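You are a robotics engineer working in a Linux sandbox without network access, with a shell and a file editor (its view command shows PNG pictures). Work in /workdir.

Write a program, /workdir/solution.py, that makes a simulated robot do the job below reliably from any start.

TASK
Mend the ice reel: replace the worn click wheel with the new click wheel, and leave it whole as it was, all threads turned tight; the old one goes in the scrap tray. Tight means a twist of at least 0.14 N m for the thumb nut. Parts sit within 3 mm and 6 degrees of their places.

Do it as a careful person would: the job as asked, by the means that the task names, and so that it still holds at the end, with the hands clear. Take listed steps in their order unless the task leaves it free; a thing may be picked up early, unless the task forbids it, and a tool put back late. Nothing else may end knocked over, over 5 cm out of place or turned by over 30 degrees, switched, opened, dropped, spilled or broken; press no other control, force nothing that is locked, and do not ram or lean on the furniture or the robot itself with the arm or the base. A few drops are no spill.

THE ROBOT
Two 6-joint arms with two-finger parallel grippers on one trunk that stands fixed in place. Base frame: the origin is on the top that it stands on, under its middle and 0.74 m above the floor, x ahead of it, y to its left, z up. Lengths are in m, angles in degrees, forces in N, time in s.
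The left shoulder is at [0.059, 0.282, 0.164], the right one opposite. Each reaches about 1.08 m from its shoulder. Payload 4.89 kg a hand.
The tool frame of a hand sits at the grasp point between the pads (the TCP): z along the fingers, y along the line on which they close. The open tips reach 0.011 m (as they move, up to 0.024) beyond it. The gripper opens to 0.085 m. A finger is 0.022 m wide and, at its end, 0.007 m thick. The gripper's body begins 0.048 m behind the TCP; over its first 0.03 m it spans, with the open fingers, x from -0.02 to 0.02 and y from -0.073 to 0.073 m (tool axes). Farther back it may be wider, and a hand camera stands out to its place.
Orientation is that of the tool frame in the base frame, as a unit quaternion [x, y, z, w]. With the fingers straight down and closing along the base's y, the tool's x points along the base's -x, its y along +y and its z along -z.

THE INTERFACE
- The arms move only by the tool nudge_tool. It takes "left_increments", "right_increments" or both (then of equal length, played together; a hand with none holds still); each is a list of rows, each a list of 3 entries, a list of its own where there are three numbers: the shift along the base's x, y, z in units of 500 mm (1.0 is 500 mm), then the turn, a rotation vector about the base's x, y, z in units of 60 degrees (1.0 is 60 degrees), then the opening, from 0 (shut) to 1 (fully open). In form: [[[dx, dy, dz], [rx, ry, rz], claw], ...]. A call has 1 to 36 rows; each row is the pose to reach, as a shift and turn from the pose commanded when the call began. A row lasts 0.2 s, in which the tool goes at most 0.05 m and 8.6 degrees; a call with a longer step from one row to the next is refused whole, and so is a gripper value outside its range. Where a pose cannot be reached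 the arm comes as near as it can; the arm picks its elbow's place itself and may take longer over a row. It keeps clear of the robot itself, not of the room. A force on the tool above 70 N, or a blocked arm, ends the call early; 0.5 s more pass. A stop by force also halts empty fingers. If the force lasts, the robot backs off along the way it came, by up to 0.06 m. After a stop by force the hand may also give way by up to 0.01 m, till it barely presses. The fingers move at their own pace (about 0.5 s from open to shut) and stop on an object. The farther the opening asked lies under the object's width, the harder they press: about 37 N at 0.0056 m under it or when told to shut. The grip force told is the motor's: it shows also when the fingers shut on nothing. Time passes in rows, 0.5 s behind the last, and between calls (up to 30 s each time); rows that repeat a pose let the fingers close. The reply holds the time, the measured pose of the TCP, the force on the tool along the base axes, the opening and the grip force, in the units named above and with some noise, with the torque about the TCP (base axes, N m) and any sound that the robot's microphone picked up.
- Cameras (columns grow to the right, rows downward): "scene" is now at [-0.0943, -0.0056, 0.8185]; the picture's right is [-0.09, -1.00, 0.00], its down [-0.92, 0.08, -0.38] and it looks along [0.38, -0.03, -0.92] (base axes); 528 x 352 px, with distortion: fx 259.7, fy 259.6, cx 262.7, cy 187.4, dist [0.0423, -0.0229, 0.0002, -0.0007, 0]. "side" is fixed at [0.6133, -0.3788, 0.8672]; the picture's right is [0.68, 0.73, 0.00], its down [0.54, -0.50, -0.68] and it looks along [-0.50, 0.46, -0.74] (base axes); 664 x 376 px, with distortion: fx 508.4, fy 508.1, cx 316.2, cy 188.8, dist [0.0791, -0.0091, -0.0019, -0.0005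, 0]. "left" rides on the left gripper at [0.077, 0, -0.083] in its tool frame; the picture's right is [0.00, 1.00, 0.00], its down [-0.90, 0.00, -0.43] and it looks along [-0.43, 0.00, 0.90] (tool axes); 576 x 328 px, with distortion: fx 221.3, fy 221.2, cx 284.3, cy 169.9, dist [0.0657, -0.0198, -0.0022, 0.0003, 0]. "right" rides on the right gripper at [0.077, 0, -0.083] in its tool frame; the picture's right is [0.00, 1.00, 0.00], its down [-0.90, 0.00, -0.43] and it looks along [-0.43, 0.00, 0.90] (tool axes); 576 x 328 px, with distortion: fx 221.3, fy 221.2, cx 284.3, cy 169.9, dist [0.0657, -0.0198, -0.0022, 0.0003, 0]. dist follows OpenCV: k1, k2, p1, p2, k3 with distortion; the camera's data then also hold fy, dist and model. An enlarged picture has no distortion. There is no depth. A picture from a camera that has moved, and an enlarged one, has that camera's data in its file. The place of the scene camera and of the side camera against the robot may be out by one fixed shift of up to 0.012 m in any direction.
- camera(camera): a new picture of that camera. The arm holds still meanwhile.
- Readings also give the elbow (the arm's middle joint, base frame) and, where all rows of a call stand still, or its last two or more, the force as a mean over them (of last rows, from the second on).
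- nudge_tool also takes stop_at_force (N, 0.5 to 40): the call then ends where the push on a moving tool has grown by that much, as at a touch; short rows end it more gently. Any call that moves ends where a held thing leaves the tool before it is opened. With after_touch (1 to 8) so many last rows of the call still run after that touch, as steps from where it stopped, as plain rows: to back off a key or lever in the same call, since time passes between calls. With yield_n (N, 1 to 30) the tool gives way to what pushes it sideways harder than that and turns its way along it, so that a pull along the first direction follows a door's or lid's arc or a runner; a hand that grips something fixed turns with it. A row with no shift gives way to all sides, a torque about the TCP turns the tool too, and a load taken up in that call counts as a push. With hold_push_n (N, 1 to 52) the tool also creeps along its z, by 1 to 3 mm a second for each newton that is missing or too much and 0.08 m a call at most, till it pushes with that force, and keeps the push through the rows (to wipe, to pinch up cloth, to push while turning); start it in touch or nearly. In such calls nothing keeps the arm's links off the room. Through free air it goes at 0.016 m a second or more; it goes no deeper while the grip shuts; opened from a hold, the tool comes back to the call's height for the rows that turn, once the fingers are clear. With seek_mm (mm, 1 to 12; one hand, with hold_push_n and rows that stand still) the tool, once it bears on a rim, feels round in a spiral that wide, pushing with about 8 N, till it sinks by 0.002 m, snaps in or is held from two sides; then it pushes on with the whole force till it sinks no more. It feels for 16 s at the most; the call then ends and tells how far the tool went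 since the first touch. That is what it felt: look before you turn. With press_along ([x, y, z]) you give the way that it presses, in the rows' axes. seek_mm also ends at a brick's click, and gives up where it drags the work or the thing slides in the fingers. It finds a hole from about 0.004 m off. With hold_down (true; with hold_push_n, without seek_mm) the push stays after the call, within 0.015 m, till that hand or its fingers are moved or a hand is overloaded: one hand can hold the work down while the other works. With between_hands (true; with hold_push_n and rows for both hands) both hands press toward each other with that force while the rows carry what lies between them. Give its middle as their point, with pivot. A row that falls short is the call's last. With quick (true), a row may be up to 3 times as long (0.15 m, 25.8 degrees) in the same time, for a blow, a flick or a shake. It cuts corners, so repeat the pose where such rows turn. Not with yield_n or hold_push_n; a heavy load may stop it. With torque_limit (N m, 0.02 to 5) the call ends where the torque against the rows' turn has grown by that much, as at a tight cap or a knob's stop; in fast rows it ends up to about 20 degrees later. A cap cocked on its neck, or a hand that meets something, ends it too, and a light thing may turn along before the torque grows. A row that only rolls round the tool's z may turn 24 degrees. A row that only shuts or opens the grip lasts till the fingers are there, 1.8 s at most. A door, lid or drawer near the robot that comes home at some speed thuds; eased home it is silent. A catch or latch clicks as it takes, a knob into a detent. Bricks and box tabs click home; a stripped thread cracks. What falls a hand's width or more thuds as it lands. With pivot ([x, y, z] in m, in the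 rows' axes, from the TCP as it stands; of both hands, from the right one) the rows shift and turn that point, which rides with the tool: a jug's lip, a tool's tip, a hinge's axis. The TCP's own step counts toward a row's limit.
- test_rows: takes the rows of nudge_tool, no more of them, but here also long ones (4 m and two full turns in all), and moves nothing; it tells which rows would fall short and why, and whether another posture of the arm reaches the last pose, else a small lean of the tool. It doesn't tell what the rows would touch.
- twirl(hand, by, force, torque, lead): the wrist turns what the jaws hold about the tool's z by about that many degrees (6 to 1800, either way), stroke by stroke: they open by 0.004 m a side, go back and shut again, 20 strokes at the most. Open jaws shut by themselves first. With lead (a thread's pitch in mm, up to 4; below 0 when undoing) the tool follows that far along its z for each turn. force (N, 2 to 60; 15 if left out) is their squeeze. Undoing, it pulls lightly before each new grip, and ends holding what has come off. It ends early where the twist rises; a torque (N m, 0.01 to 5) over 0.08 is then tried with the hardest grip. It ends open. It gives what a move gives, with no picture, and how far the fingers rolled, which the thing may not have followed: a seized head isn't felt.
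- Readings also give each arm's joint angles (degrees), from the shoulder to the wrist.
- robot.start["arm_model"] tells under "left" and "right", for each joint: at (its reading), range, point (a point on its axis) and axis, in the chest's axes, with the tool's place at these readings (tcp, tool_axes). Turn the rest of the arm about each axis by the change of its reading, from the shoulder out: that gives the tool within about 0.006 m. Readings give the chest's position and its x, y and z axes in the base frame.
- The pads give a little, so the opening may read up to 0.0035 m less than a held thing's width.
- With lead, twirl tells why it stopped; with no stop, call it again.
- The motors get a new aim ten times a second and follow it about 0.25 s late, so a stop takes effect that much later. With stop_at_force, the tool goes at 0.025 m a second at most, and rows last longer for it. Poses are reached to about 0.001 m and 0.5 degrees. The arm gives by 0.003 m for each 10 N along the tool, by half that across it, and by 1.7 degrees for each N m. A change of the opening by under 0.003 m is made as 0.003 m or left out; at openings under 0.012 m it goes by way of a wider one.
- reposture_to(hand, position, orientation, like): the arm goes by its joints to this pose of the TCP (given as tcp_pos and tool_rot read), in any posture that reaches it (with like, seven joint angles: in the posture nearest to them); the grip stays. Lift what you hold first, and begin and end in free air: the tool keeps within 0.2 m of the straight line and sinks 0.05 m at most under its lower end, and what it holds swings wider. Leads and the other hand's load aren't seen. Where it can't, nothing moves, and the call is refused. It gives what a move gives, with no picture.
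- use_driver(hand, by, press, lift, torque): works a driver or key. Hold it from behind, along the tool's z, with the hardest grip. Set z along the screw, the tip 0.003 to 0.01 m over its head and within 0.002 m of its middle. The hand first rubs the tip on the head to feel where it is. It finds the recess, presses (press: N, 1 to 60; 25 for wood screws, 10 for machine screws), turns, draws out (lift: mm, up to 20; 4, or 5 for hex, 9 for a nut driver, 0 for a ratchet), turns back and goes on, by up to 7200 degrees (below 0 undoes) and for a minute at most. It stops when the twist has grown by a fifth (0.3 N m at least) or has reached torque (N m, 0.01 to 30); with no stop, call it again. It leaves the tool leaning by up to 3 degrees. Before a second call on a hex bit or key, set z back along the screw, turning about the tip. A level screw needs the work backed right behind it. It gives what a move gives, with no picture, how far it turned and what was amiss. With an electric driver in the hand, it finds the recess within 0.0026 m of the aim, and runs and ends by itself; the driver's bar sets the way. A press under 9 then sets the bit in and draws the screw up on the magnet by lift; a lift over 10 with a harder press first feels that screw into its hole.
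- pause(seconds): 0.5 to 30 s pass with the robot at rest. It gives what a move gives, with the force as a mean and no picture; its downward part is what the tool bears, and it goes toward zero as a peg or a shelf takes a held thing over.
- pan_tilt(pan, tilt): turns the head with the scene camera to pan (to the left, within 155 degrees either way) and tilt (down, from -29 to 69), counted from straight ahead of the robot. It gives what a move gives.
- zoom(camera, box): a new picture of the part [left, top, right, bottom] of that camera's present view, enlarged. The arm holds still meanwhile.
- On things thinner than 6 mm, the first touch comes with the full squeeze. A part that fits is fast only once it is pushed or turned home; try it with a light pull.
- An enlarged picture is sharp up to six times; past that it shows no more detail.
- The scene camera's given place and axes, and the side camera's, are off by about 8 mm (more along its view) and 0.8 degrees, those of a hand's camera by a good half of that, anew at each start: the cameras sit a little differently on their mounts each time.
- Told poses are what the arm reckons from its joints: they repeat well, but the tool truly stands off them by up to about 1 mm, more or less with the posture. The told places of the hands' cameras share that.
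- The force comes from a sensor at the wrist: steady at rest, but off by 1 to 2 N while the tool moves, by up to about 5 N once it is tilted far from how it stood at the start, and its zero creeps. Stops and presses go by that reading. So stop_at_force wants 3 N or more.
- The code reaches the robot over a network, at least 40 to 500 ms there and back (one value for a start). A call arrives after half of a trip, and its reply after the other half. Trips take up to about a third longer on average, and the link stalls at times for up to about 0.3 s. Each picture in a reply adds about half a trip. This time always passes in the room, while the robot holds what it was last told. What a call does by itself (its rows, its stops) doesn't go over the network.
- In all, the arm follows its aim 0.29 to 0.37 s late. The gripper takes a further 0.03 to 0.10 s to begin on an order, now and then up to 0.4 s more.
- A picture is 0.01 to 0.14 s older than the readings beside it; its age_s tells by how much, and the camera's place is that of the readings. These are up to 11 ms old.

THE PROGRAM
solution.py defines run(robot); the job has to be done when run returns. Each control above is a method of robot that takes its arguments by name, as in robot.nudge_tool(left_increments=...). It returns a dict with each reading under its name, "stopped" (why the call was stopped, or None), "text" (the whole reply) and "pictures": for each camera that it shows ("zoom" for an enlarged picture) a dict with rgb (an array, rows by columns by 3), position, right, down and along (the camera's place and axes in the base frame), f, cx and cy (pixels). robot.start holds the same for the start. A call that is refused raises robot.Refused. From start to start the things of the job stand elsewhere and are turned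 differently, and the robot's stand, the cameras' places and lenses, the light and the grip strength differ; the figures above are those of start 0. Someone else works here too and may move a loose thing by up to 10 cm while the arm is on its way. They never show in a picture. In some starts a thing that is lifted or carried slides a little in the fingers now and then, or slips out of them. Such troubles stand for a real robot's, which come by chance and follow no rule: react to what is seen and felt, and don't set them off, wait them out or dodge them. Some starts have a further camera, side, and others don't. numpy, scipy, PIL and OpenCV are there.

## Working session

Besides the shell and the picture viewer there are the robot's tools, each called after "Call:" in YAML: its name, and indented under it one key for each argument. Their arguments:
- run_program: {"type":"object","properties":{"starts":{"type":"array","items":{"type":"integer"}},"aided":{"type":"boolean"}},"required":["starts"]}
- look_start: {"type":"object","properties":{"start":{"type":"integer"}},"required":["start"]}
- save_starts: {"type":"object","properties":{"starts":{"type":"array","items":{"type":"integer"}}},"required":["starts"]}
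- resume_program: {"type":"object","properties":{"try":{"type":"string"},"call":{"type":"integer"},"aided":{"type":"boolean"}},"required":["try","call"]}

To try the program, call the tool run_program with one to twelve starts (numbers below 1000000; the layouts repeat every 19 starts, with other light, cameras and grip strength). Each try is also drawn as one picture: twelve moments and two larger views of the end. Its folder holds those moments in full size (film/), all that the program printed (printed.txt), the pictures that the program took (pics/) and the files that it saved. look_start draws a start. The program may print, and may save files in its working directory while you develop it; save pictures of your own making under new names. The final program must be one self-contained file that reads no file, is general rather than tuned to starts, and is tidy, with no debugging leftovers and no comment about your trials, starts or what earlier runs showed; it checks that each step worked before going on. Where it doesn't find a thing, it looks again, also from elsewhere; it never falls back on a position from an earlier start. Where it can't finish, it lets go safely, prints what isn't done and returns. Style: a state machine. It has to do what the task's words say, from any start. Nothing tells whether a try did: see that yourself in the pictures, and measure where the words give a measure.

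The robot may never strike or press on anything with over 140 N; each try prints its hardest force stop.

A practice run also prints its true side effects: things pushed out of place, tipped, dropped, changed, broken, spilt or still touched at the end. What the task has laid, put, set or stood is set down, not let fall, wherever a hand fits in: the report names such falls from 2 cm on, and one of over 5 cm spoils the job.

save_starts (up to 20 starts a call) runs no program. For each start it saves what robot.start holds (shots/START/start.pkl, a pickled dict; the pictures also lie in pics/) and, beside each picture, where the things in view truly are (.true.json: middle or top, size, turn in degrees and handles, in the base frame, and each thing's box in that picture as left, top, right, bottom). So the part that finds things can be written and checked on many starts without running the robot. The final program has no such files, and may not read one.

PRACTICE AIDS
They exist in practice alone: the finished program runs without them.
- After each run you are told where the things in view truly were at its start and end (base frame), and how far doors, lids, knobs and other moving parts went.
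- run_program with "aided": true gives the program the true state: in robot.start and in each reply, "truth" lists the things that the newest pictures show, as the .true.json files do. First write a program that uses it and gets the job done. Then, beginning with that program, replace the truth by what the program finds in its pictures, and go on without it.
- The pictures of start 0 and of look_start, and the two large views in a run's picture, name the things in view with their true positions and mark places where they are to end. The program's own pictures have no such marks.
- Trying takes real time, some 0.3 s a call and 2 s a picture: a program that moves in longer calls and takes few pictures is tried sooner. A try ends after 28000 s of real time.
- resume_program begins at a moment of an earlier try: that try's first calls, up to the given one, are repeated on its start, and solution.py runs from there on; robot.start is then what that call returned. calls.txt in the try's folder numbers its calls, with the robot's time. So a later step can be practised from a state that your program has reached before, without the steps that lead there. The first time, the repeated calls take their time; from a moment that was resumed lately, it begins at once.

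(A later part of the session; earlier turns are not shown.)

```bash
cd /workdir && cat src/a_model.py src/b_vision.py
```

```text
"""Mend the ice reel.

The thumb nut, the drag collar and the spool come off the spindle and are set aside, the worn
click wheel goes into the scrap tray, and the stack is rebuilt on the new click wheel. One arm
works at a time and the other is swung out of its way. All places come from the hand cameras.

Lengths are in m and angles in degrees. A hand's pose is (x, y, z, yaw, lean): at yaw 0 and lean 0
the fingers point down and close along y, and lean tips the hand about that closing line.
"""
import enum
import itertools
from dataclasses import dataclass

import cv2
import numpy as np
from scipy.optimize import least_squares
from scipy.spatial.transform import Rotation

# ------------------------------------------------------------------------------------------------
# The things of the job
# ------------------------------------------------------------------------------------------------

SPINDLE_TOP = 0.094
THREAD_START = 0.0923                       # height of the nut's foot where it takes the thread
THREAD_PITCH_MM = 1.0
TIGHT = 0.14                                # N m
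TOOTH_PITCH = 20.0
TOOTH = ((-3.5, 0.0163), (3.5, 0.0163), (6.4, 0.019), (13.6, 0.019), (16.5, 0.0163))  # gap, tooth
GAP_AT_PAWL = -3.0                          # from the rod's heading to a gap between the teeth
KNOB_ORBIT = 0.022
TRAY_HALF, TRAY_WALL, TRAY_FLOOR, TRAY_RIM = np.array([0.060, 0.0475]), 0.0055, 0.004, 0.024
LEAFLET_HALF_WIDTH, LEAFLET_HALF_DEPTH = 0.21, 0.0965
LEAFLET_RIDGE, LEAFLET_HEIGHT = 0.053, 0.265


class Place(enum.Enum):
    SPINDLE = enum.auto()
    TABLE = enum.auto()
    HAND = enum.auto()
    TRAY = enum.auto()
    UNKNOWN = enum.auto()


@dataclass(eq=False)
class Part:
    """A round part with a bore, and what is known of its whereabouts."""
    name: str
    tone: str
    radius: float
    height: float
    seat: float                             # height of its foot on the spindle
    rims: tuple                             # its circular edges: (radius, depth under the top)
    toothed: bool = False
    place: Place = Place.UNKNOWN
    foot: np.ndarray = None                 # middle of its underside, as last known
    spin: float = 0.0                       # its heading; the spool's is that of its crank knob
    home_spin: float = 0.0                  # ... before the job began
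    tilt: float = 0.0                       # toward that heading: 90 on its edge, 180 upside down
    fell: bool = False                      # it slipped out, and has not been taken up since


def make_parts():
    bore = ((0.0043, 0),)
    return (
        Part("thumb nut", "black", 0.0137, 0.016, 0.085,
             ((0.0136, 0.0013), (0.0112, 0), (0.0051, 0), (0.0043, 0.001))),
        Part("drag collar", "blue", 0.014, 0.011, 0.074,
             ((0.014, 0.0008), (0.0133, 0), (0.0051, 0), (0.0043, 0.0008))),
        Part("spool", "red", 0.029, 0.022, 0.052, ((0.029, 0), (0.0052, 0))),
        Part("worn click wheel", "yellow", 0.019, 0.010, 0.042, bore, True),
        Part("new click wheel", "white", 0.019, 0.010, 0.042, bore, True),
    )


KNOB = Part("crank knob", "black", 0.0043, 0.012, 0.022, ((0.0043, 0.0005), (0.0043, 0.012)))


class Trouble(Exception):
    """A step did not work, and may be tried again."""


# ------------------------------------------------------------------------------------------------
# Geometry
# ------------------------------------------------------------------------------------------------

UP = np.array([0.0, 0.0, 1.0])
FINGERS_DOWN = Rotation.from_quat([0, 1, 0, 0])


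def wrap(angle, period=360.0):
    return (angle + period / 2) % period - period / 2


def consensus(angles, tolerance):
    """The mean of the largest group of angles that agree."""
    offsets = wrap(angles - angles[:, None])
    agree = abs(offsets) < tolerance
    best = np.argmax(agree.sum(axis=1))
    return angles[best] + offsets[best][agree[best]].mean()


def heading(angle):
    """Level unit vector(s) at that angle from the x axis."""
    a = np.radians(angle)
    return np.stack([np.cos(a), np.sin(a), np.zeros_like(a)], axis=-1)


def bearing(vector):
    return np.degrees(np.arctan2(vector[1], vector[0]))


def attitude(pose):
    return Rotation.from_euler("yz", [pose[4], pose[3]], degrees=True) * FINGERS_DOWN


def at_height(pose, z):
    return np.array([pose[0], pose[1], z, *pose[3:]])


def shifted(pose, shift):
    return pose + [*shift, 0, 0]


def grid(*axes):
    return np.stack(np.meshgrid(*axes, indexing="ij"), axis=-1).reshape(-1, len(axes))


def spread(half, count):
    return np.linspace(-half, half, count)


def ring(radius, z, count):
    return radius * heading(np.arange(count) * 360.0 / count) + z * UP


def drum(foot, radius, height):
    """Points round the lower and the upper edge of an upright cylinder."""
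    return foot + np.vstack([ring(radius, z, 20) for z in (0.0, height)])


def outline(half, z, count):
    """Points round a level rectangle."""
    t = spread(1.0, count)
    sides = np.vstack([grid(t, [-1, 1]), grid([-1, 1], t[1:-1])])
    return np.column_stack([sides * half, np.full(len(sides), z)])


def placed(points, poses):
    """Points of a thing at each of its poses (x, y, yaw): an array [pose, point, xyz]."""
    poses = np.atleast_2d(poses)
    ahead, left = heading(poses[:, 2])[:, None], heading(poses[:, 2] + 90)[:, None]
    origin = (poses * [1, 1, 0])[:, None]
    return origin + points[:, :1] * ahead + points[:, 1:2] * left + points[:, 2:] * UP


def local(points, pose):
    """Points in the frame of a thing that stands at (x, y, yaw)."""
    axes = np.array([heading(pose[2]), heading(pose[2] + 90), UP])
    return (points - [pose[0], pose[1], 0]) @ axes.T


def box_distance(points, low, high):
    out = np.maximum(np.subtract(low, points), np.subtract(points, high))
    return np.linalg.norm(np.maximum(out, 0), axis=-1) + np.minimum(out.max(axis=-1), 0)


def post_distance(points, centre, radius, top):
    """Distance from an upright cylinder that stands on the table."""
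    side = np.linalg.norm(points[:, :2] - centre[:2], axis=-1) - radius
    out = np.column_stack([side, points[:, 2] - top])
    return np.linalg.norm(np.maximum(out, 0), axis=-1) + np.minimum(out.max(axis=-1), 0)


def tip_reach(opening):
    """How far the finger tips stand beyond the TCP."""
    return float(np.interp(opening, [0.014, 0.028, 0.038, 0.058, 0.070, 0.085],
                           [0.0241, 0.0236, 0.0228, 0.0193, 0.0161, 0.011]))


def finger_blocks(opening):
    """Points on the pad, link and knuckle of each finger, in the tool frame."""
    tip, pad = tip_reach(opening), opening / 2
    knuckle = max(pad + 0.031, 0.062)
    for side in (-1, 1):
        yield grid(spread(0.011, 5), side * np.array([pad, pad + 0.0075]),
                   tip - np.linspace(0, 0.038, 4))
        yield grid(spread(0.014, 3), [side * (pad + 0.008), side * (pad + 0.022)],
                   tip - np.linspace(0.024, 0.056, 4))
        yield grid(spread(0.02, 3), side * np.linspace(0.02, knuckle, 4), [-0.048, -0.063, -0.078])


def hand_spheres(opening):
    """The gripper with its camera as spheres (x, y, z, radius) in the tool frame."""
    fingers = np.vstack(list(finger_blocks(opening)))
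    body = [(0, 0, -0.060, 0.024), (0, 0, -0.10, 0.046), (0, 0, -0.14, 0.046),
            (0.052, 0, -0.108, 0.018), (0.083, 0, -0.093, 0.029),
            (-0.045, 0, -0.078, 0.024), (-0.045, 0, -0.105, 0.024)]
    return np.vstack([np.column_stack([fingers, np.zeros(len(fingers))]), body])


# ------------------------------------------------------------------------------------------------
# Seeing
# ------------------------------------------------------------------------------------------------

TABLE_X, TABLE_Y = (-0.06, 0.66), (-0.64, 0.45)     # where things are looked for

TONES = {                                   # of the logarithms of red, green and blue
    "red": lambda r, g, b: r - g,
    "yellow": lambda r, g, b: np.minimum(r, g) - b,
    "green": lambda r, g, b: g - np.maximum(r, b),
    "blue": lambda r, g, b: b - r,
    "white": lambda r, g, b: np.minimum(np.minimum(r, g), b),
    "black": lambda r, g, b: -np.maximum(np.maximum(r, g), b),
}
HUES = {"red": 0.45, "yellow": 0.29, "blue": 0.29}  # the least tone that counts as that hue


def pick(image, pixels):
    """The image's values at pixels [row, column, xy]; NaN outside the picture."""
    at = np.clip(pixels, -1e4, 1e4).astype(np.float32)
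    return cv2.remap(image, at, None, cv2.INTER_LINEAR, borderValue=(np.nan,) * 4)


class View:
    """A picture with its camera, corrected by how that camera sits on its mount."""

    def __init__(self, picture, mount=np.zeros(6)):
        self.picture = picture
        told = np.array([picture["right"], picture["down"], picture["along"]], float)
        told = Rotation.from_matrix(told).as_matrix()
        self.position = np.asarray(picture["position"], float) + mount[:3] @ told
        self.axes = Rotation.from_rotvec(mount[3:]).as_matrix() @ told
        self.hidden = np.zeros(picture["rgb"].shape[:2], np.uint8)

    def pixels(self, points):
        p = (np.asarray(points) - self.position) @ self.axes.T
        depth = np.maximum(p[..., 2], 1e-3)
        x, y = p[..., 0] / depth, p[..., 1] / depth
        if self.picture.get("dist") is not None:
            k1, k2, p1, p2, k3 = self.picture["dist"]
            r2 = np.minimum(x * x + y * y, 2.5)
            gain = 1 + r2 * (k1 + r2 * (k2 + r2 * k3))
            x, y = (x * gain + 2 * p1 * x * y + p2 * (r2 + 2 * x * x),
                    y * gain + 2 * p2 * x * y + p1 * (r2 + 2 * y * y))
        f = self.picture["f"]
        return np.stack([self.picture["cx"] + f * x,
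                         self.picture["cy"] + self.picture.get("fy", f) * y], axis=-1)

    def scale(self, point):
        """Pixels for each metre at that point."""
        return self.picture["f"] / ((point - self.position) @ self.axes[2])

    def hide(self, points):
        """Leaves out of all searches what the hull of these points covers."""
        corners = np.clip(self.pixels(points), -5000, 5000).astype(np.int32)
        cv2.fillConvexPoly(self.hidden, cv2.convexHull(corners), 1)

    def sample(self, image, points):
        return pick(image, self.pixels(points))

    def logs(self, blur):
        smooth = cv2.GaussianBlur(self.picture["rgb"].astype(np.float32), (0, 0), blur)
        return np.log(smooth + 15)

    def tone(self, name):
        image = TONES[name](*cv2.split(self.logs(0.8)))
        if name not in ("white", "black"):
            image = np.maximum(image, min(np.median(image), 0.2))
        image[self.hidden > 0] = np.nan
        return image

    def edges(self, blur):
        """Edge directions as (cos, sin) of twice the angle, of length 1 on any clear edge."""
        logs = self.logs(blur)
        gx, gy = cv2.Sobel(logs, -1, 1, 0), cv2.Sobel(logs, -1, 0, 1)
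        xx, yy, xy = (gx * gx).sum(axis=2), (gy * gy).sum(axis=2), (gx * gy).sum(axis=2)
        size = 2 * int(1.5 * blur + 1) + 1
        peak = cv2.dilate(xx + yy, np.ones((size, size), np.uint8))
        floor = 3 * np.median(xx + yy) + (0.15 / blur) ** 2
        return np.dstack([xx - yy, 2 * xy]) / (peak + floor)[..., None].astype(np.float32)


def closed(view, image, width):
    """The image without the dips that are narrower than so much on the table."""
    size = int(width * view.picture["f"] / view.position[2]) | 1
    seen = np.nan_to_num(image, nan=np.nanmedian(image))
    return cv2.morphologyEx(seen, cv2.MORPH_CLOSE, np.ones((size, size), np.uint8)) + 0 * image


def contrast(view, image, inside, outside, poses):
    """For each pose, how far the tone at most inside points exceeds that at most outside ones."""
    def quantile(points, chunk, share):
        values = np.sort(view.sample(image, placed(points, chunk)), axis=1)
        seen = np.isfinite(values).sum(axis=1)
        picked = values[np.arange(len(chunk)), (share * np.maximum(seen - 1, 0)).astype(int)]
        return np.where(seen > 0.55 * len(points), picked, np.nan)

    def rate(chunk):
        return sum(quantile(inside, chunk, share) - quantile(outside, chunk, 1 - share)
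                   for share in (0.15, 0.3, 0.5)) / 3

    chunks = np.array_split(poses, len(poses) // 4000 + 1)
    return np.nan_to_num(np.concatenate([rate(chunk) for chunk in chunks]), nan=-9.0)


def mean_contrast(view, image, inside, outside, poses):
    """Like contrast, but smooth in the pose, for homing in."""
    def mean(points):
        values = view.sample(image, placed(points, poses))
        return np.nansum(values, axis=1) / np.maximum(np.isfinite(values).sum(axis=1), 1)
    return mean(inside) - mean(outside)


def home_in(rate, pose, steps, rounds=4):
    """Climbs to the best rated pose nearby, on ever finer grids."""
    steps = np.array(steps, float)
    for _ in range(rounds):
        poses = pose + grid(*[spread(3 * s, 7) if s else [0.0] for s in steps])
        pose, steps = poses[np.argmax(rate(poses))], steps / 2
    return pose


def area(x_range, y_range, step, yaws=(0.0,)):
    return grid(np.arange(*x_range, step), np.arange(*y_range, step), yaws)


def peaks(poses, rating, floor, apart, count):
    """The best rated poses above a floor, no two of them closer than so far."""
    rating, found = rating.copy(), []
    while len(found) < count and rating.max() > floor:
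        found.append(poses[np.argmax(rating)])
        rating[np.linalg.norm(poses[:, :2] - found[-1][:2], axis=1) < apart] = -np.inf
    return found


def spot_discs(view, part, foot_z, poses, count):
    """The likeliest places of a part's foot among the poses, going by its colour."""
    top = foot_z + part.height
    inside = np.vstack([ring(share * part.radius, top, 12) for share in (0.55, 0.8)])
    outside = ring(part.radius + 0.004, top, 24)
    rating = contrast(view, view.tone(part.tone), inside, outside, poses)
    best = peaks(poses, rating, 0.08, 1.5 * part.radius, count)
    return [at_height(pose, foot_z) for pose in best]


def has_tone(view, part, foot):
    """Whether the top of a part whose foot is there shows its hue, or none if it has none."""
    face = ring(0.7 * part.radius, part.height, 24) + foot
    shown = {hue: np.nanmedian(view.sample(view.tone(hue), face[None])) > least
             for hue, least in HUES.items()}
    return shown.get(part.tone, not any(shown.values()))


def edge_marks(part):
    """Short strokes along a part's edges, from the middle of its top: [stroke, end, xyz]."""
    lines = []
    for radius, depth in part.rims:
        lines.append(ring(radius, -depth, 60 if radius > 0.01 else 24))
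    if part.toothed:
        corners = np.array([radius * heading(start + angle)
                            for start in np.arange(0, 360, TOOTH_PITCH) for angle, radius in TOOTH])
        lines.append(np.delete(corners, np.s_[len(TOOTH) - 1::len(TOOTH)], axis=0))
    marks = []
    for line in lines:
        along = np.roll(line, -1, axis=0) - line
        middle = line + along / 2
        marks.append(np.stack([middle - along / 20, middle + along / 20], axis=1))
    return np.vstack(marks)


def slides(*shifts):
    return [[*shift, 0, 0, 0] for shift in shifts]


def turns(*rotations):
    return [[0, 0, 0, *rotation] for rotation in rotations]


def level(reach):
    """The freedom to lie anywhere so far round a place, at one height."""
    return slides((reach, 0, 0), (0, reach, 0))


@dataclass
class Fit:
    """Where a picture shows a part."""
    view: View
    foot: np.ndarray
    axis: np.ndarray
    spin: float                             # heading of a gap between the teeth
    match: float

    @property
    def tilt(self):
        return np.degrees(np.arccos(min(self.axis[2], 1.0)))


def fit_part(view, part, foot, freedoms):
    """Lays a part's edges on those of a picture, starting upright with its foot there.

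    Each freedom is the largest shift and turn (a rotation vector) to try, either way.
    """
    freedoms = np.array(freedoms + (turns(TOOTH_PITCH / 2 * UP) if part.toothed else []), float)
    marks, count = edge_marks(part), len(freedoms)

    def shape(params):
        change = params @ freedoms
        return (foot + part.height * UP + change[:, :3],
                Rotation.from_rotvec(change[:, 3:], degrees=True).as_matrix())

    def strokes(params):
        tops, rotations = shape(params)
        points = tops[:, None] + marks.reshape(-1, 3) @ rotations.transpose(0, 2, 1)
        ends = view.pixels(points).reshape(len(params), -1, 2, 2)
        along = ends[:, :, 1] - ends[:, :, 0]
        return ends.mean(axis=2), along / np.linalg.norm(along, axis=2, keepdims=True)

    def match(edges, params):
        at, along = strokes(params)
        seen = np.nan_to_num(pick(edges, at))
        x, y = along[..., 0], along[..., 1]
        agreement = seen[..., 0] * (y * y - x * x) - seen[..., 1] * 2 * x * y
        return np.maximum(agreement, -0.1).mean(axis=1)

    at, along = strokes(np.vstack([np.zeros(count), 0.01 * np.eye(count)]))
    shift = (at[1:] - at[0]) / 0.01
    across = shift[..., 0] * along[0, :, 1] - shift[..., 1] * along[0, :, 0]
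    metric = across @ across.T / len(marks)         # squared pixels that the edges move
    reaches, step = np.sqrt(np.diag(metric)), 1.5
    while np.prod(2 * np.round(reaches / step) + 1) > 8000:
        step *= 1.15
    coarse = grid(*[spread(1.0 if n else 0.0, 2 * int(n) + 1) for n in np.round(reaches / step)])
    blurred, sharp = view.edges(max(1.2, 0.8 * step)), view.edges(1.2)
    rating = np.concatenate([match(blurred, c) for c in np.array_split(coarse, 8) if len(c)])

    values, vectors = np.linalg.eigh(metric + 4 * step ** 2 * np.eye(count))
    pattern = grid(*[[0, -1, 1]] * count) / np.sqrt(values) @ vectors.T
    best, best_match = None, -1.0
    for params in [np.zeros(count), *coarse[np.argsort(-rating)[:6]]]:
        stride = step / 2
        while stride > 0.1:
            tried = np.clip(params + stride * pattern, -1.2, 1.2)
            matches = match(blurred if stride > 1.5 else sharp, tried)
            if matches.max() < matches[0] + 1e-4:
                stride /= 2
            params = tried[np.argmax(matches)]
        if matches.max() > best_match:
            best, best_match = params, float(matches.max())
    (top,), (rotation,) = shape(best[None])
    return Fit(view, top - part.height * rotation[:, 2], rotation[:, 2], bearing(rotation[:, 0]),
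               best_match)


def find_rod(view):
    """The spindle's place and the heading of the rod's tip (x, y, yaw), or None.

    It goes by the red spool, the tan board under it and the thin red blank.
    """
    red, tan = view.tone("red"), view.tone("yellow")
    flange = np.vstack([ring(radius, 0.074, 16) for radius in (0.019, 0.025)])
    round_flange = ring(0.035, 0.074, 16)
    lengths = np.r_[np.linspace(-0.148, -0.05, 8), 0.06, 0.073]
    board = grid(lengths, [-0.027, -0.02, 0.02, 0.027], [0.013])
    round_board = np.vstack([grid(lengths, [-0.05, -0.04, 0.04, 0.05], [0.006]),
                             grid([0.09, 0.1], [-0.024, -0.014, 0.014, 0.024], [0.006])])
    blank = grid(np.linspace(0.09, 0.20, 24), [0.0], [0.03])
    round_blank = grid(np.linspace(0.09, 0.20, 12), [-0.008, 0.008], [0.03])

    def rate(poses):
        return (mean_contrast(view, red, flange, round_flange, poses)
                + mean_contrast(view, tan, board, round_board, poses)
                + mean_contrast(view, red, blank, round_blank, poses))

    places = area(TABLE_X, TABLE_Y, 0.006)
    spools = peaks(places, mean_contrast(view, red, flange, round_flange, places), 0.1, 0.03, 8)
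    if not spools:
        return None
    poses = np.vstack([grid([x], [y], np.arange(-180, 180, 3.0)) for x, y, _ in spools])
    rating = contrast(view, tan, board, round_board, poses)
    pose = home_in(rate, poses[np.argmax(rating + rate(poses))], (0.002, 0.002, 1.0))
    whole = np.isfinite(view.sample(tan, placed(board, pose))).mean() > 0.85
    return pose if whole and contrast(view, tan, board, round_board, pose[None])[0] > 0.1 else None


def leaflet_face(across, up):
    """Points of the leaflet's face, by their shares of its half width and of its height."""
    shares = grid(across, up)
    depth = -LEAFLET_HALF_DEPTH + shares[:, 1] * (LEAFLET_HALF_DEPTH + LEAFLET_RIDGE)
    return np.column_stack([depth, shares[:, 0] * LEAFLET_HALF_WIDTH,
                            shares[:, 1] * LEAFLET_HEIGHT])


def find_leaflet(view):
    """The pose (x, y, yaw) of the standing leaflet, by the edges of its white face; or None."""
    def border(margin):
        """The foot edge and the two side edges, 14 points each."""
        side, up = 1 + margin / LEAFLET_HALF_WIDTH, np.linspace(0.15, 0.7, 14) ** 2
        return np.vstack([leaflet_face(spread(0.94, 14), [-margin / LEAFLET_HEIGHT]),
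                          leaflet_face([-side, side], up)])

    def evidence(image, margin, poses):
        """For each pose and edge, the share of it along which the brightness steps down."""
        inside, outside = (view.sample(image, placed(border(m), poses)) for m in (-margin, margin))
        steps = np.nan_to_num(np.tanh((inside - outside) / 0.25))
        return steps.reshape(len(poses), 3, -1).mean(axis=2)

    def rate(poses):
        return sum(evidence(white, margin, poses) for margin in (0.002, 0.005)) @ [2, 1, 1]

    white = view.tone("white")
    blank = closed(view, white, 0.04)
    poses = area((0.36, 0.78), (-0.4, 0.4), 0.012, np.arange(-45, 46, 3))
    rating = np.vstack([evidence(blank, 0.012, c) for c in np.array_split(poses, 20)]) @ [2, 1, 1]
    rough = peaks(poses, rating, -np.inf, 0.015, 6)
    homed = [home_in(rate, pose, (0.003, 0.003, 1.0)) for pose in rough]
    pose = max(homed, key=lambda pose: rate(pose[None])[0])
    foot, *sides = evidence(white, 0.005, pose[None])[0]
    face = view.sample(blank, placed(leaflet_face(spread(0.9, 9), [0.05, 0.15, 0.25]), pose))
    bright = np.mean(face > np.nanmedian(white) + 0.15)
    return pose if foot > 0.5 and sum(sides) > 0.5 and bright > 0.6 else None


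def find_tray(view):
    """The pose (x, y, yaw) of the green scrap tray, or None."""
    image = closed(view, view.tone("green"), 0.05)
    inside = np.vstack([outline(TRAY_HALF - gap, TRAY_RIM, 5) for gap in (0.007, 0.022)])
    outside = outline(TRAY_HALF + 0.012, TRAY_RIM, 7)
    poses = area(TABLE_X, TABLE_Y, 0.01, np.arange(0, 180, 15))
    rough = peaks(poses, contrast(view, image, inside, outside, poses), 0.06, 0.015, 6)
    rim = np.vstack([outline(TRAY_HALF - gap, TRAY_RIM, 11) for gap in (0.002, 0.005)])
    around = np.vstack([outline(TRAY_HALF + gap, TRAY_RIM, 11) for gap in (0.002, 0.006)])

    def rate(poses):
        seen = np.isfinite(view.sample(image, placed(rim, poses))).mean(axis=1)
        return seen * mean_contrast(view, image, rim, around, poses)

    homed = [home_in(rate, pose, (0.004, 0.004, 4)) for pose in rough]
    return max(homed, key=lambda pose: rate(pose[None])[0], default=None)


def knob_heading(view, foot):
    """The heading of the crank knob on a spool whose foot is there, or None."""
    def mean(tone, z):
        points = ring(0.8 * KNOB.radius, z, 12) + [KNOB_ORBIT, 0, foot[2] + KNOB.seat]
        values = view.sample(view.tone(tone), placed(points, poses))
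        return np.nan_to_num(values, nan=np.nanmedian(values)).mean(axis=1)

    poses = grid([foot[0]], [foot[1]], np.arange(-180, 180, 1.0))
    rating = mean("black", 0.0005) + mean("black", KNOB.height) - mean("red", 0.0005)
    if not rating.max() > np.median(rating) + 0.8:
        return None
    rough = poses[np.argmax(rating), 2]
    fit = fit_part(view, KNOB, foot + KNOB_ORBIT * heading(rough) + KNOB.seat * UP,
                   slides(0.004 * heading(rough + 90), 0.0004 * heading(rough)))
    return bearing(fit.foot - foot)


def solve_mount(sightings, guess):
    """How a camera sits on its mount, from sightings (picture, place seen) of one fixed point.

    Gives the mount, the point (whose height is known) and the misfit that is left.
    """
    def seen_from(view, point):
        return view.axes @ (point - view.position)

    def misfits(unknown):
        point = np.array([*unknown[6:], guess[2]])
        rows = []
        for picture, seen in sightings:
            miss = seen_from(View(picture, unknown[:6]), point) - seen
            sight = seen / np.linalg.norm(seen)
            rows.append(miss - 0.75 * (miss @ sight) * sight)
        return np.concatenate(rows)

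    prior = np.array([0.005] * 3 + [0.008] * 3)
    fit = least_squares(lambda u: np.concatenate([misfits(u) / 0.00015, u[:6] / prior]),
                        np.array([0.0] * 6 + [*guess[:2]]), loss="soft_l1", x_scale=0.001)
    return fit.x[:6], np.array([*fit.x[6:], guess[2]]), float(np.median(np.abs(misfits(fit.x))))
```

```bash
cd /workdir && cat src/c_arm.py src/d_job.py
```

```text
# ------------------------------------------------------------------------------------------------
# The arms
# ------------------------------------------------------------------------------------------------

FULL_OPENING = 0.085
ROW_SHIFT, ROW_TURN, ROW_TIME = 0.5, 60.0, 0.2      # units of a row, and its duration
UPPER_ARM, FOREARM, WRIST_OFFSET, WRIST_ASIDE, HAND_LENGTH = 0.425, 0.392, 0.1, 0.134, 0.242
YAW_RANGE = 160.0                                   # about the direction in which the arm points
FELL_SHORT = "the arm fell short"
CAMERA_PLACE = np.array([0.077, 0.0, -0.083])
CAMERA_AXES = np.array([[0, 1, 0], [-0.9025, 0, -0.4307], [-0.4307, 0, 0.9025]])


def chain(start, end, radius, count):
    return np.column_stack([np.linspace(start, end, count), np.full(count, radius)])


def sphere_gap(some, others):
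    apart = np.linalg.norm(some[:, None, :3] - others[:, :3], axis=-1)
    return (apart - some[:, None, 3] - others[:, 3]).min()


class Arm:
    """One arm with its gripper and its hand camera."""

    def __init__(self, robot, readings, side):
        self.robot, self.readings, self.side = robot, readings, side
        self.handed = 1 if side == "right" else -1
        self.shoulder = np.add(readings["chest position"], readings["arm_model"][side]["point"][0])
        self.lens = robot.start["pictures"][side]
        self.mount = np.zeros(6)            # how the camera really sits on the hand
        self.axis = None                    # where this arm finds the spindle
        self.opening = FULL_OPENING
        self.pose = self.aim = None         # the pose last asked for, and its rotation
        self.take_stock()

    # Readings

    def read(self, name):
        return np.array(self.readings[f"{self.side}_{name}"], float)

    @property
    def tcp(self):
        return self.read("tcp_pos")

    @property
    def width(self):
        return float(self.read("grip_width"))

    @property
    def rotation(self):
        return Rotation.from_quat(self.read("tool_rot"))

    def call(self, control, **arguments):
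        reply = getattr(self.robot, control)(**arguments)
        self.readings.update(reply)
        return reply

    def astray(self, distance, angle):
        return (np.linalg.norm(self.tcp - self.pose[:3]) > distance
                or (self.rotation * self.aim.inv()).magnitude() > np.radians(angle))

    def take_stock(self):
        """Takes the measured pose as the one asked for, after a call that ended on its own."""
        yaw, lean, _ = (self.rotation * FINGERS_DOWN.inv()).as_euler("ZYX", degrees=True)
        joints = self.read("joint angles")
        by_joints = self.handed * (joints[0] - joints[6])
        self.pose = np.array([*self.tcp, by_joints + wrap(yaw - by_joints), lean])
        self.aim = self.rotation

    # Kinematics

    def azimuth(self, point):
        """The direction in which the arm points with its wrist over that point."""
        out = point[:2] - self.shoulder[:2]
        aside = min(WRIST_ASIDE / np.linalg.norm(out), 1.0)
        return bearing(out) - self.handed * np.degrees(np.arcsin(aside))

    def posed(self, point, yaw, lean=0.0):
        """The pose at that point, with the yaw counted so that the wrist is nearest its middle."""
        azimuth = self.azimuth(point)
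        return np.array([*point, azimuth + wrap(yaw - azimuth), lean])

    def swung(self, azimuth, reach, z):
        """The pose with the arm pointing that way, and the wrist in its middle."""
        out = reach * heading(azimuth) + self.handed * WRIST_ASIDE * heading(azimuth + 90)
        return np.array([*(self.shoulder + out)[:2], z, azimuth, 0.0])

    def links(self, pose):
        """Spheres of the arm's near links, forearm and wrist at a pose; None if out of reach."""
        along = attitude(pose).apply(UP)
        wrist = pose[:3] - HAND_LENGTH * along
        azimuth = self.azimuth(wrist)
        ahead, left = heading(azimuth), heading(azimuth + 90)
        roll_axis = np.cross(along, left)
        knee = wrist - WRIST_OFFSET * roll_axis / np.linalg.norm(roll_axis)
        reach, rise = (knee - self.shoulder) @ ahead, knee[2] - self.shoulder[2]
        span = np.hypot(reach, rise)
        if (reach < 0.02 or not 0.135 < span < UPPER_ARM + FOREARM - 0.012
                or abs(pose[3] - azimuth) > YAW_RANGE + 5):
            return None
        lift = np.arctan2(rise, reach) + np.arccos(
            (UPPER_ARM ** 2 + span ** 2 - FOREARM ** 2) / (2 * UPPER_ARM * span))
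        elbow = self.shoulder + UPPER_ARM * (np.cos(lift) * ahead + np.sin(lift) * UP)
        aside = self.handed * WRIST_ASIDE * left
        near = np.vstack([chain(self.shoulder * [1, 1, 0], self.shoulder, 0.068, 4),
                          chain(self.shoulder, self.shoulder + 1.2 * aside, 0.068, 4),
                          chain(self.shoulder + aside, elbow + aside, 0.058, 9),
                          chain(elbow, elbow + 1.2 * aside, 0.064, 4)])
        far = np.vstack([chain(knee - 1.1 * aside, knee, 0.046, 4), chain(knee, wrist, 0.046, 3),
                         chain(wrist - 0.02 * along, wrist + 0.09 * along, 0.044, 4)])
        return near, chain(elbow, knee - aside, 0.046, 9), far

    # Moving

    def steps(self, waypoints, stride, turn):
        """Poses from the present one through the waypoints, no farther apart than asked."""
        poses, last = [], self.pose
        for pose in waypoints:
            change = pose - last
            count = max(np.linalg.norm(change[:3]) / stride, np.linalg.norm(change[3:]) / turn)
            count = max(int(np.ceil(count - 1e-9)), 1)
            poses += [last + change * (k + 1) / count for k in range(count)]
            last = pose
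        return poses

    def rows(self, poses):
        rows, last = [], np.zeros(3)
        for pose in poses:
            turn = (attitude(pose) * self.aim.inv()).as_rotvec(degrees=True)
            other_way = turn * (1 - 360 / max(np.linalg.norm(turn), 1e-9))
            last = min(turn, other_way, key=lambda t: np.linalg.norm(t - last))
            rows.append([((pose[:3] - self.pose[:3]) / ROW_SHIFT).tolist(),
                         (last / ROW_TURN).tolist(), self.opening / FULL_OPENING])
        return {f"{self.side}_increments": rows}

    def can_follow(self, waypoints):
        reply = self.robot.test_rows(**self.rows(self.steps(waypoints, 0.15, 45.0)))
        return "would fall short" not in reply["text"]

    def play(self, poses, **options):
        """Plays poses as rows. Gives why that ended early, or None."""
        while poses:
            batch, poses = poses[:20], poses[20:]
            start = self.pose
            reply = self.call("nudge_tool", **self.rows(batch), **options)
            self.pose, self.aim = batch[-1], attitude(batch[-1])
            upright = np.allclose(np.delete(np.array(batch) - start, 2, axis=1), 0)
            if reply["stopped"] or self.astray(0.006, 4.0):
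                if upright and np.linalg.norm((self.tcp - self.pose[:3])[:2]) < 0.001:
                    self.pose = at_height(self.pose, self.tcp[2])
                else:
                    self.take_stock()
                return reply["stopped"] or FELL_SHORT
        return None

    def move(self, *waypoints, speed=0.2):
        """Moves through free air."""
        poses = self.steps(waypoints, speed * ROW_TIME, 8.0)
        stopped = self.play(poses + poses[-1:])
        if stopped:
            raise Trouble(f"a move ended early ({stopped})")
        if self.astray(0.0013, 0.8):
            self.take_stock()

    def feel(self, z, speed, force=5.0):
        """Moves straight up or down to a height; tells whether a touch ended that."""
        poses = self.steps([at_height(self.pose, z)], speed * ROW_TIME, 8.0)
        return self.play(poses, stop_at_force=force) not in (None, FELL_SHORT)

    def land(self, z, beyond, speed):
        """Feels down to where a touch is expected, slowly at the end; tells whether one came."""
        return self.feel(z + 0.004, speed, force=7.0) or self.feel(z - beyond, 0.005)

    def rise(self, z, speed=0.1):
        self.move(at_height(self.pose, max(self.pose[2], z)), speed=speed)

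    def swing(self, inward, reach, z):
        """Rises, and swings round at that reach until it points so far toward the other arm."""
        self.take_stock()
        if self.pose[2] < z - 0.06:         # as far as the arm reaches
            self.play(self.steps([at_height(self.pose, z - 0.06)], 0.04, 8.0))
        azimuths = np.linspace(self.azimuth(self.pose), self.handed * inward, 12)
        self.move(*[self.swung(azimuth, reach, z) for azimuth in azimuths], speed=0.24)

    def wriggle(self, force, reach_mm):
        """Pushes down, feels round for the way in, and backs off till it is out of touch."""
        self.play([self.pose] * 2, hold_push_n=force, seek_mm=reach_mm)
        self.take_stock()
        self.feel(self.pose[2] + 0.002, 0.01, force=15.0)

    def settle(self):
        """Takes out what is left between the pose asked for and the measured one."""
        wanted = self.pose
        for _ in range(4):
            miss = wanted[:3] - self.tcp
            if np.linalg.norm(miss[:2]) < 0.00035:
                return
            self.pose = wanted - np.append(0.7 * miss, [0, 0])
            self.move(wanted)

    def set_opening(self, opening):
        """Opens or shuts the fingers, and gives the width at which they end."""
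        self.opening = min(opening, FULL_OPENING)
        self.play([self.pose] * 5)
        return self.width

    def twirl(self, **arguments):
        reply = self.call("twirl", hand=self.side, **arguments)
        self.take_stock()
        gripping = self.read("finger_force") > 5
        self.opening = 0.0 if gripping else self.width
        return reply

    # Seeing

    def from_tool(self, points):
        return self.tcp + self.rotation.apply(points)

    def to_tool(self, points):
        return self.rotation.inv().apply(points - self.tcp)

    def look(self, point=None, half=0.0):
        """The hand camera's whole view, or that of so many metres round a point, enlarged."""
        right, down, along = self.rotation.apply(CAMERA_AXES)
        place = dict(position=self.from_tool(CAMERA_PLACE), right=right, down=down, along=along)
        if point is None:
            picture = self.robot.camera(camera=self.side)["pictures"][self.side]
        else:
            whole = View(self.lens | place, self.mount)
            size = np.array(self.lens["rgb"].shape[1::-1])
            span = min(max(half * whole.scale(point), 28), size[1] // 2) * size / size[1]
            middle = np.clip(whole.pixels(point), span, size - span)
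            box = [int(round(v)) for v in (*(middle - span), *(middle + span))]
            picture = self.robot.zoom(camera=self.side, box=box)["pictures"]["zoom"]
        picture = picture | place
        view = View(picture, self.mount)
        for block in finger_blocks(self.width):
            view.hide(self.from_tool(block))
        return view


# ------------------------------------------------------------------------------------------------
# What stands on the table
# ------------------------------------------------------------------------------------------------

class Room:
    """The things that an arm has to keep clear of. All count as solid down to the table."""

    def __init__(self, parts):
        self.parts = parts
        self.rod = self.leaflet = self.tray = None      # each (x, y, yaw) once found
        self.bumps = []                                 # places where something unseen was met

    def blank_distance(self, points):
        return box_distance(local(points, self.rod), (0.0, -0.004, 0), (0.220, 0.004, 0.038))

    def distance(self, points, but=None, under_blank=False):
        """How far each point lies from the nearest thing, leaving out one part."""
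        def step(centre, radius, top):
            """Like a post, but the fingers are meant to pass close over its top."""
            gap = post_distance(points, centre, radius, top)
            return np.where(points[:, 2] < top, gap, np.maximum(gap, 0.02))

        gaps = [box_distance(points, (-0.10, -0.05, 0), (0.085, 0.05, 0.135)),      # camera post
                box_distance(points, (-0.12, -0.025, 0), (0.025, 0.025, 0.9))]
        gaps += [post_distance(points, bump, 0.03, 0.035) for bump in self.bumps]
        if self.rod is not None:
            p = local(points, self.rod)
            gaps += [box_distance(p, (-0.156, -0.033, 0), (0.081, 0.033, 0.013)),   # board
                     box_distance(p, (-0.176, -0.015, 0), (-0.035, 0.015, 0.042)),  # handle
                     box_distance(p, (0.0, -0.015, 0), (0.055, 0.015, 0.036)),      # reel seat
                     box_distance(p, (0.019, -0.002, 0), (0.031, 0.002, 0.05)),     # pawl
                     post_distance(points, self.rod, 0.004, SPINDLE_TOP),
                     step(self.rod, 0.032, 0.042)]                                  # reel back
            if not under_blank:
                gaps.append(self.blank_distance(points))
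        if self.leaflet is not None:
            p = local(points, self.leaflet)
            normal = np.array([-LEAFLET_HEIGHT, 0, LEAFLET_HALF_DEPTH + LEAFLET_RIDGE])
            face = (p + [LEAFLET_HALF_DEPTH, 0, 0]) @ normal / np.linalg.norm(normal)
            corner = np.array([LEAFLET_HALF_DEPTH, LEAFLET_HALF_WIDTH, LEAFLET_HEIGHT])
            gaps.append(np.maximum(face, box_distance(p, -corner, corner)) - 0.006)
        if self.tray is not None:
            p = local(points, self.tray)
            hollow = (TRAY_HALF - TRAY_WALL - np.abs(p[:, :2])).min(axis=1)
            block = box_distance(p, (*-TRAY_HALF, 0), (*TRAY_HALF, TRAY_RIM))
            gaps.append(np.maximum(block, hollow) - 0.002)
        for part in self.parts:
            if part is but or part.place in (Place.HAND, Place.UNKNOWN):
                continue
            top = part.foot[2] + part.height
            if part.place is Place.SPINDLE:
                gaps.append(step(part.foot, part.radius, top))
            else:
                gaps.append(post_distance(points, part.foot, part.radius, top))
            if part.name == "spool":
                knob = part.foot + KNOB_ORBIT * heading(part.spin)
                gaps.append(post_distance(points, knob, KNOB.radius + 0.002, top + KNOB.height))
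        return np.min(gaps, axis=0)

    def in_tray(self, point):
        return self.tray is not None and np.all(np.abs(local(point, self.tray)[:2]) < TRAY_HALF)


# ------------------------------------------------------------------------------------------------
# Planning
# ------------------------------------------------------------------------------------------------

HIGH = 0.40                 # height of the TCP over everything on the table
TRAVEL = 0.15               # ... and over all but the leaflet
HOVER = 0.06                # from where a part is sighted, over its grip
PARKED_AZIMUTH = 160.0      # outward, of the arm that does not work
PARKED_REACH = 0.45
TIP_GAP = 0.0015            # between the finger tips and what a part stands on
FULL_LEANS = (-35.0, 50.0)  # with which the hand still keeps off the table
NUT_TIP_GAP = 0.0035        # ... so that they pass over the crank knob while the nut turns


def opening_for(part):
    return 2 * part.radius + 0.011


def usual_hold(part):
    """A part's foot in the tool frame, when it was taken as planned."""
    gap = NUT_TIP_GAP if part.name == "thumb nut" else TIP_GAP
    return (tip_reach(2 * part.radius) + gap) * UP


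def holding_at(arm, held, foot, yaw, lean=0.0):
    """The pose that puts the foot of a part, held so, at that place."""
    return arm.posed(foot - attitude([0, 0, 0, yaw, lean]).apply(held), yaw, lean)


def tipping(arm, part, spot, yaw, lean, tilt):
    """The pose with the finger tips at the middle of a part that rests there at such a tilt."""
    beyond = 0.3 * part.radius
    rest = abs(heading(tilt)[:2]) @ [part.height / 2, part.radius]
    middle = spot + max(rest, 0.0105 + 0.7 * beyond) * UP
    return holding_at(arm, (tip_reach(2 * part.radius) - beyond) * UP, middle, yaw, lean)


def best_first(ranking):
    return sorted(ranking, key=lambda entry: -entry[0])


class Planner:
    """Finds poses and ways that keep clear of the room. A ranking is (merit, pose), best first."""

    def __init__(self, arms, room):
        self.arms, self.room = arms, room

    def clearance(self, arm, pose, opening, part=None, held=None):
        """The least gap that the arm leaves at a pose; below 0 it can't be there.

        The part is the one to be taken, or with held the one that is carried.
        """
        links = arm.links(pose)
        if links is None:
            return -1.0
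        near, forearm, wrist = links
        hand = hand_spheres(opening)
        if held is not None:
            load = drum(held, part.radius, -part.height)
            hand = np.vstack([hand, np.column_stack([load, np.zeros(len(load))])])
        hand[:, :3] = pose[:3] + attitude(pose).apply(hand[:, :3])
        moving = np.vstack([hand, wrist, forearm])
        margin = np.where(moving[:, 3] > 0, moving[:, 3] + 0.006, 0)
        other = next(a for a in self.arms if a is not arm)
        parked = other.swung(-other.handed * PARKED_AZIMUTH, PARKED_REACH, HIGH)
        return min((self.room.distance(moving[:, :3], part) - margin).min(),
                   sphere_gap(np.vstack([hand, wrist]), near) - 0.008,
                   sphere_gap(moving, other.links(parked)[0]) - 0.008)

    def rank(self, arm, poses, opening, part, held=None):
        """The ranking of those poses that can be reached from above, fingers open or shut."""
        ranking = []
        for pose in poses:
            gap = self.clearance(arm, pose, opening, part, held)
            if gap > 0 and opening:
                gap = min(gap, self.clearance(arm, pose, 2 * part.radius, part, held))
            if gap > 0 and self.clearance(arm, at_height(pose, max(TRAVEL, pose[2] + HOVER)),
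                                          opening, part) > 0:
                twist = abs(pose[3] - arm.azimuth(pose))
                ranking.append((min(gap, 0.018) - 0.0009 * abs(pose[4]) - 1e-5 * twist, pose))
        return best_first(ranking)

    def grips(self, arm, part, foot, leans=(0,), first_yaw=0.0):
        """The ranking of poses in which the fingers stand round a part whose foot is there."""
        if part.tilt == 90:
            poses = [tipping(arm, part, foot, yaw, lean, 90)
                     for yaw, lean in grid([part.spin, part.spin + 180], leans)]
            return self.rank(arm, poses, opening_for(part), part)
        poses = []
        for yaw, lean in grid(first_yaw + np.arange(0, 360, 15), leans):
            along = attitude([0, 0, 0, yaw, lean]).apply(UP)
            reach = tip_reach(2 * part.radius)
            gap = usual_hold(part)[2] - reach + 0.011 * abs(np.sin(np.radians(lean)))
            tips = foot + gap * UP + 0.004 * (UP + along)
            poses.append(arm.posed(tips - reach * along, yaw, lean))
        ranking = self.rank(arm, poses, opening_for(part), part)
        return [(merit, pose) for merit, pose in ranking[:30]
                if self.way_out(arm, pose, part, foot) is not None]

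    def level_ways(self, arm, pose, opening, part, foot, longest):
        """Yields ever longer level shifts that a part and the hand on it can make together."""
        rim = foot + ring(part.radius, 0.003, 36)
        tightest = min(self.room.distance(rim, part, under_blank=True).min(), 0.002) - 0.0005
        ways = heading(self.room.rod[2] + np.arange(0, 360, 30))
        for length in np.arange(0.005, longest, 0.005):
            ways = [way for way in ways
                    if self.room.distance(rim + length * way, part, True).min() > tightest
                    and self.clearance(arm, shifted(pose, length * way), opening, part) > 0]
            yield from (length * way for way in ways)

    def way_out(self, arm, pose, part, foot):
        """The least level shift that brings a part gripped so from under the blank, or None."""
        rim = foot + ring(part.radius, 0.0, 36)
        if foot[2] > TRAY_RIM or self.room.blank_distance(rim).min() > 0.003:
            return np.zeros(3)
        shifts = self.level_ways(arm, pose, 2 * part.radius, part, foot, 0.18)
        return next((s for s in shifts if self.room.blank_distance(rim + s).min() > 0.005), None)

    def drag(self, arm, part):
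        """A pose of the shut fingers on a cornered part, and a shift into the open; or None."""
        def room_at(foot):
            return self.room.distance(foot + ring(part.radius + 0.02, 0.003, 24), part).min()

        spots = part.foot + ring(0.75 * part.radius, part.height + tip_reach(0.0), 8)
        spots = np.vstack([spots.mean(axis=0), spots])
        for spot in spots:
            poses = [arm.posed(spot, yaw) for yaw in range(0, 360, 30)]
            for _, pose in self.rank(arm, poses, 0.0, part)[:2]:
                shift = max(self.level_ways(arm, pose, 0.0, part, part.foot, 0.06),
                            key=lambda shift: room_at(part.foot + shift), default=None)
                if shift is not None and room_at(part.foot + shift) > room_at(part.foot) + 0.005:
                    return pose, shift
        return None

    def tray_poses(self, arm, part, held):
        """The ranking of poses that put a part down on the tray's floor."""
        tray = self.room.tray
        spots = placed(grid(spread(0.032, 17), spread(0.02, 11), [TRAY_FLOOR]), tray)[0]
        spots = peaks(spots, self.room.distance(spots, part), part.radius, 0.003, 28)
        ranking = []
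        for lean in LEANS:
            raised = part.radius * abs(np.sin(np.radians(lean))) * UP
            for yaw in tray[2] + np.arange(0, 360, 15):
                poses = [holding_at(arm, held, spot + raised, yaw, lean) for spot in spots]
                ranking += self.rank(arm, poses, opening_for(part), part, held)[:1]
            if len(ranking) >= 8:
                break
        return best_first(ranking)

    def can_tip(self, arm, part, spot, yaw):
        """Whether the hand has room to lean all the way round a part on that spot."""
        poses = [tipping(arm, part, spot, yaw, lean, 0) for lean in np.linspace(*FULL_LEANS, 6)]
        return all(self.clearance(arm, pose, opening_for(part), part) > 0.005 for pose in poses)

    def free_poses(self, arm, part, held, lean):
        """The ranking of poses that put a part down on a free spot of the table near the reel."""
        spots = area((0.2, 0.5), (-0.3, 0.3), 0.015)
        free = np.min([self.room.distance(spots + z * UP, part) for z in (0.005, 0.03)], axis=0)
        for other in self.arms:
            free = np.minimum(free, np.linalg.norm((spots - other.shoulder)[:, :2], axis=1) - 0.28)
        merit = (np.minimum(free - part.radius, 0.055)
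                 - 0.08 * np.linalg.norm((spots - self.room.rod)[:, :2], axis=1))
        merit[[self.room.in_tray(spot) for spot in spots]] = -1.0
        ranking = []
        for spot in peaks(spots, merit, -0.03, 0.04, 40):
            poses = [holding_at(arm, held, spot, yaw, lean) for yaw in range(0, 360, 30)
                     if not part.tilt or self.can_tip(arm, part, spot, yaw)]
            bonus = 0.5 * merit[(spots == spot).all(axis=1)][0]
            ranking += [(m + bonus, pose)
                        for m, pose in self.rank(arm, poses, opening_for(part), part, held)[:3]]
            if len(ranking) >= 18:
                break
        return best_first(ranking)

    def route(self, arm, pose, then=()):
        """Waypoints up, across and down to a pose, from which the arm can go on; or None."""
        for z, detour in itertools.product((TRAVEL, 0.22, 0.33, HIGH), (False, True)):
            across = [at_height(end, max(end[2], z)) for end in (arm.pose, pose)]
            if detour:
                across.insert(1, arm.posed(np.array([0.3, 0.0, z]), (arm.pose[3] + pose[3]) / 2))
            path = [a + (b - a) * t for a, b in zip(across, across[1:])
                    for t in np.linspace(0, 1, 16)]
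            if (all(self.clearance(arm, p, arm.width) > 0 for p in path[1:])
                    and arm.can_follow([*across, pose, *then])):
                return [*across, pose]
        return None
```

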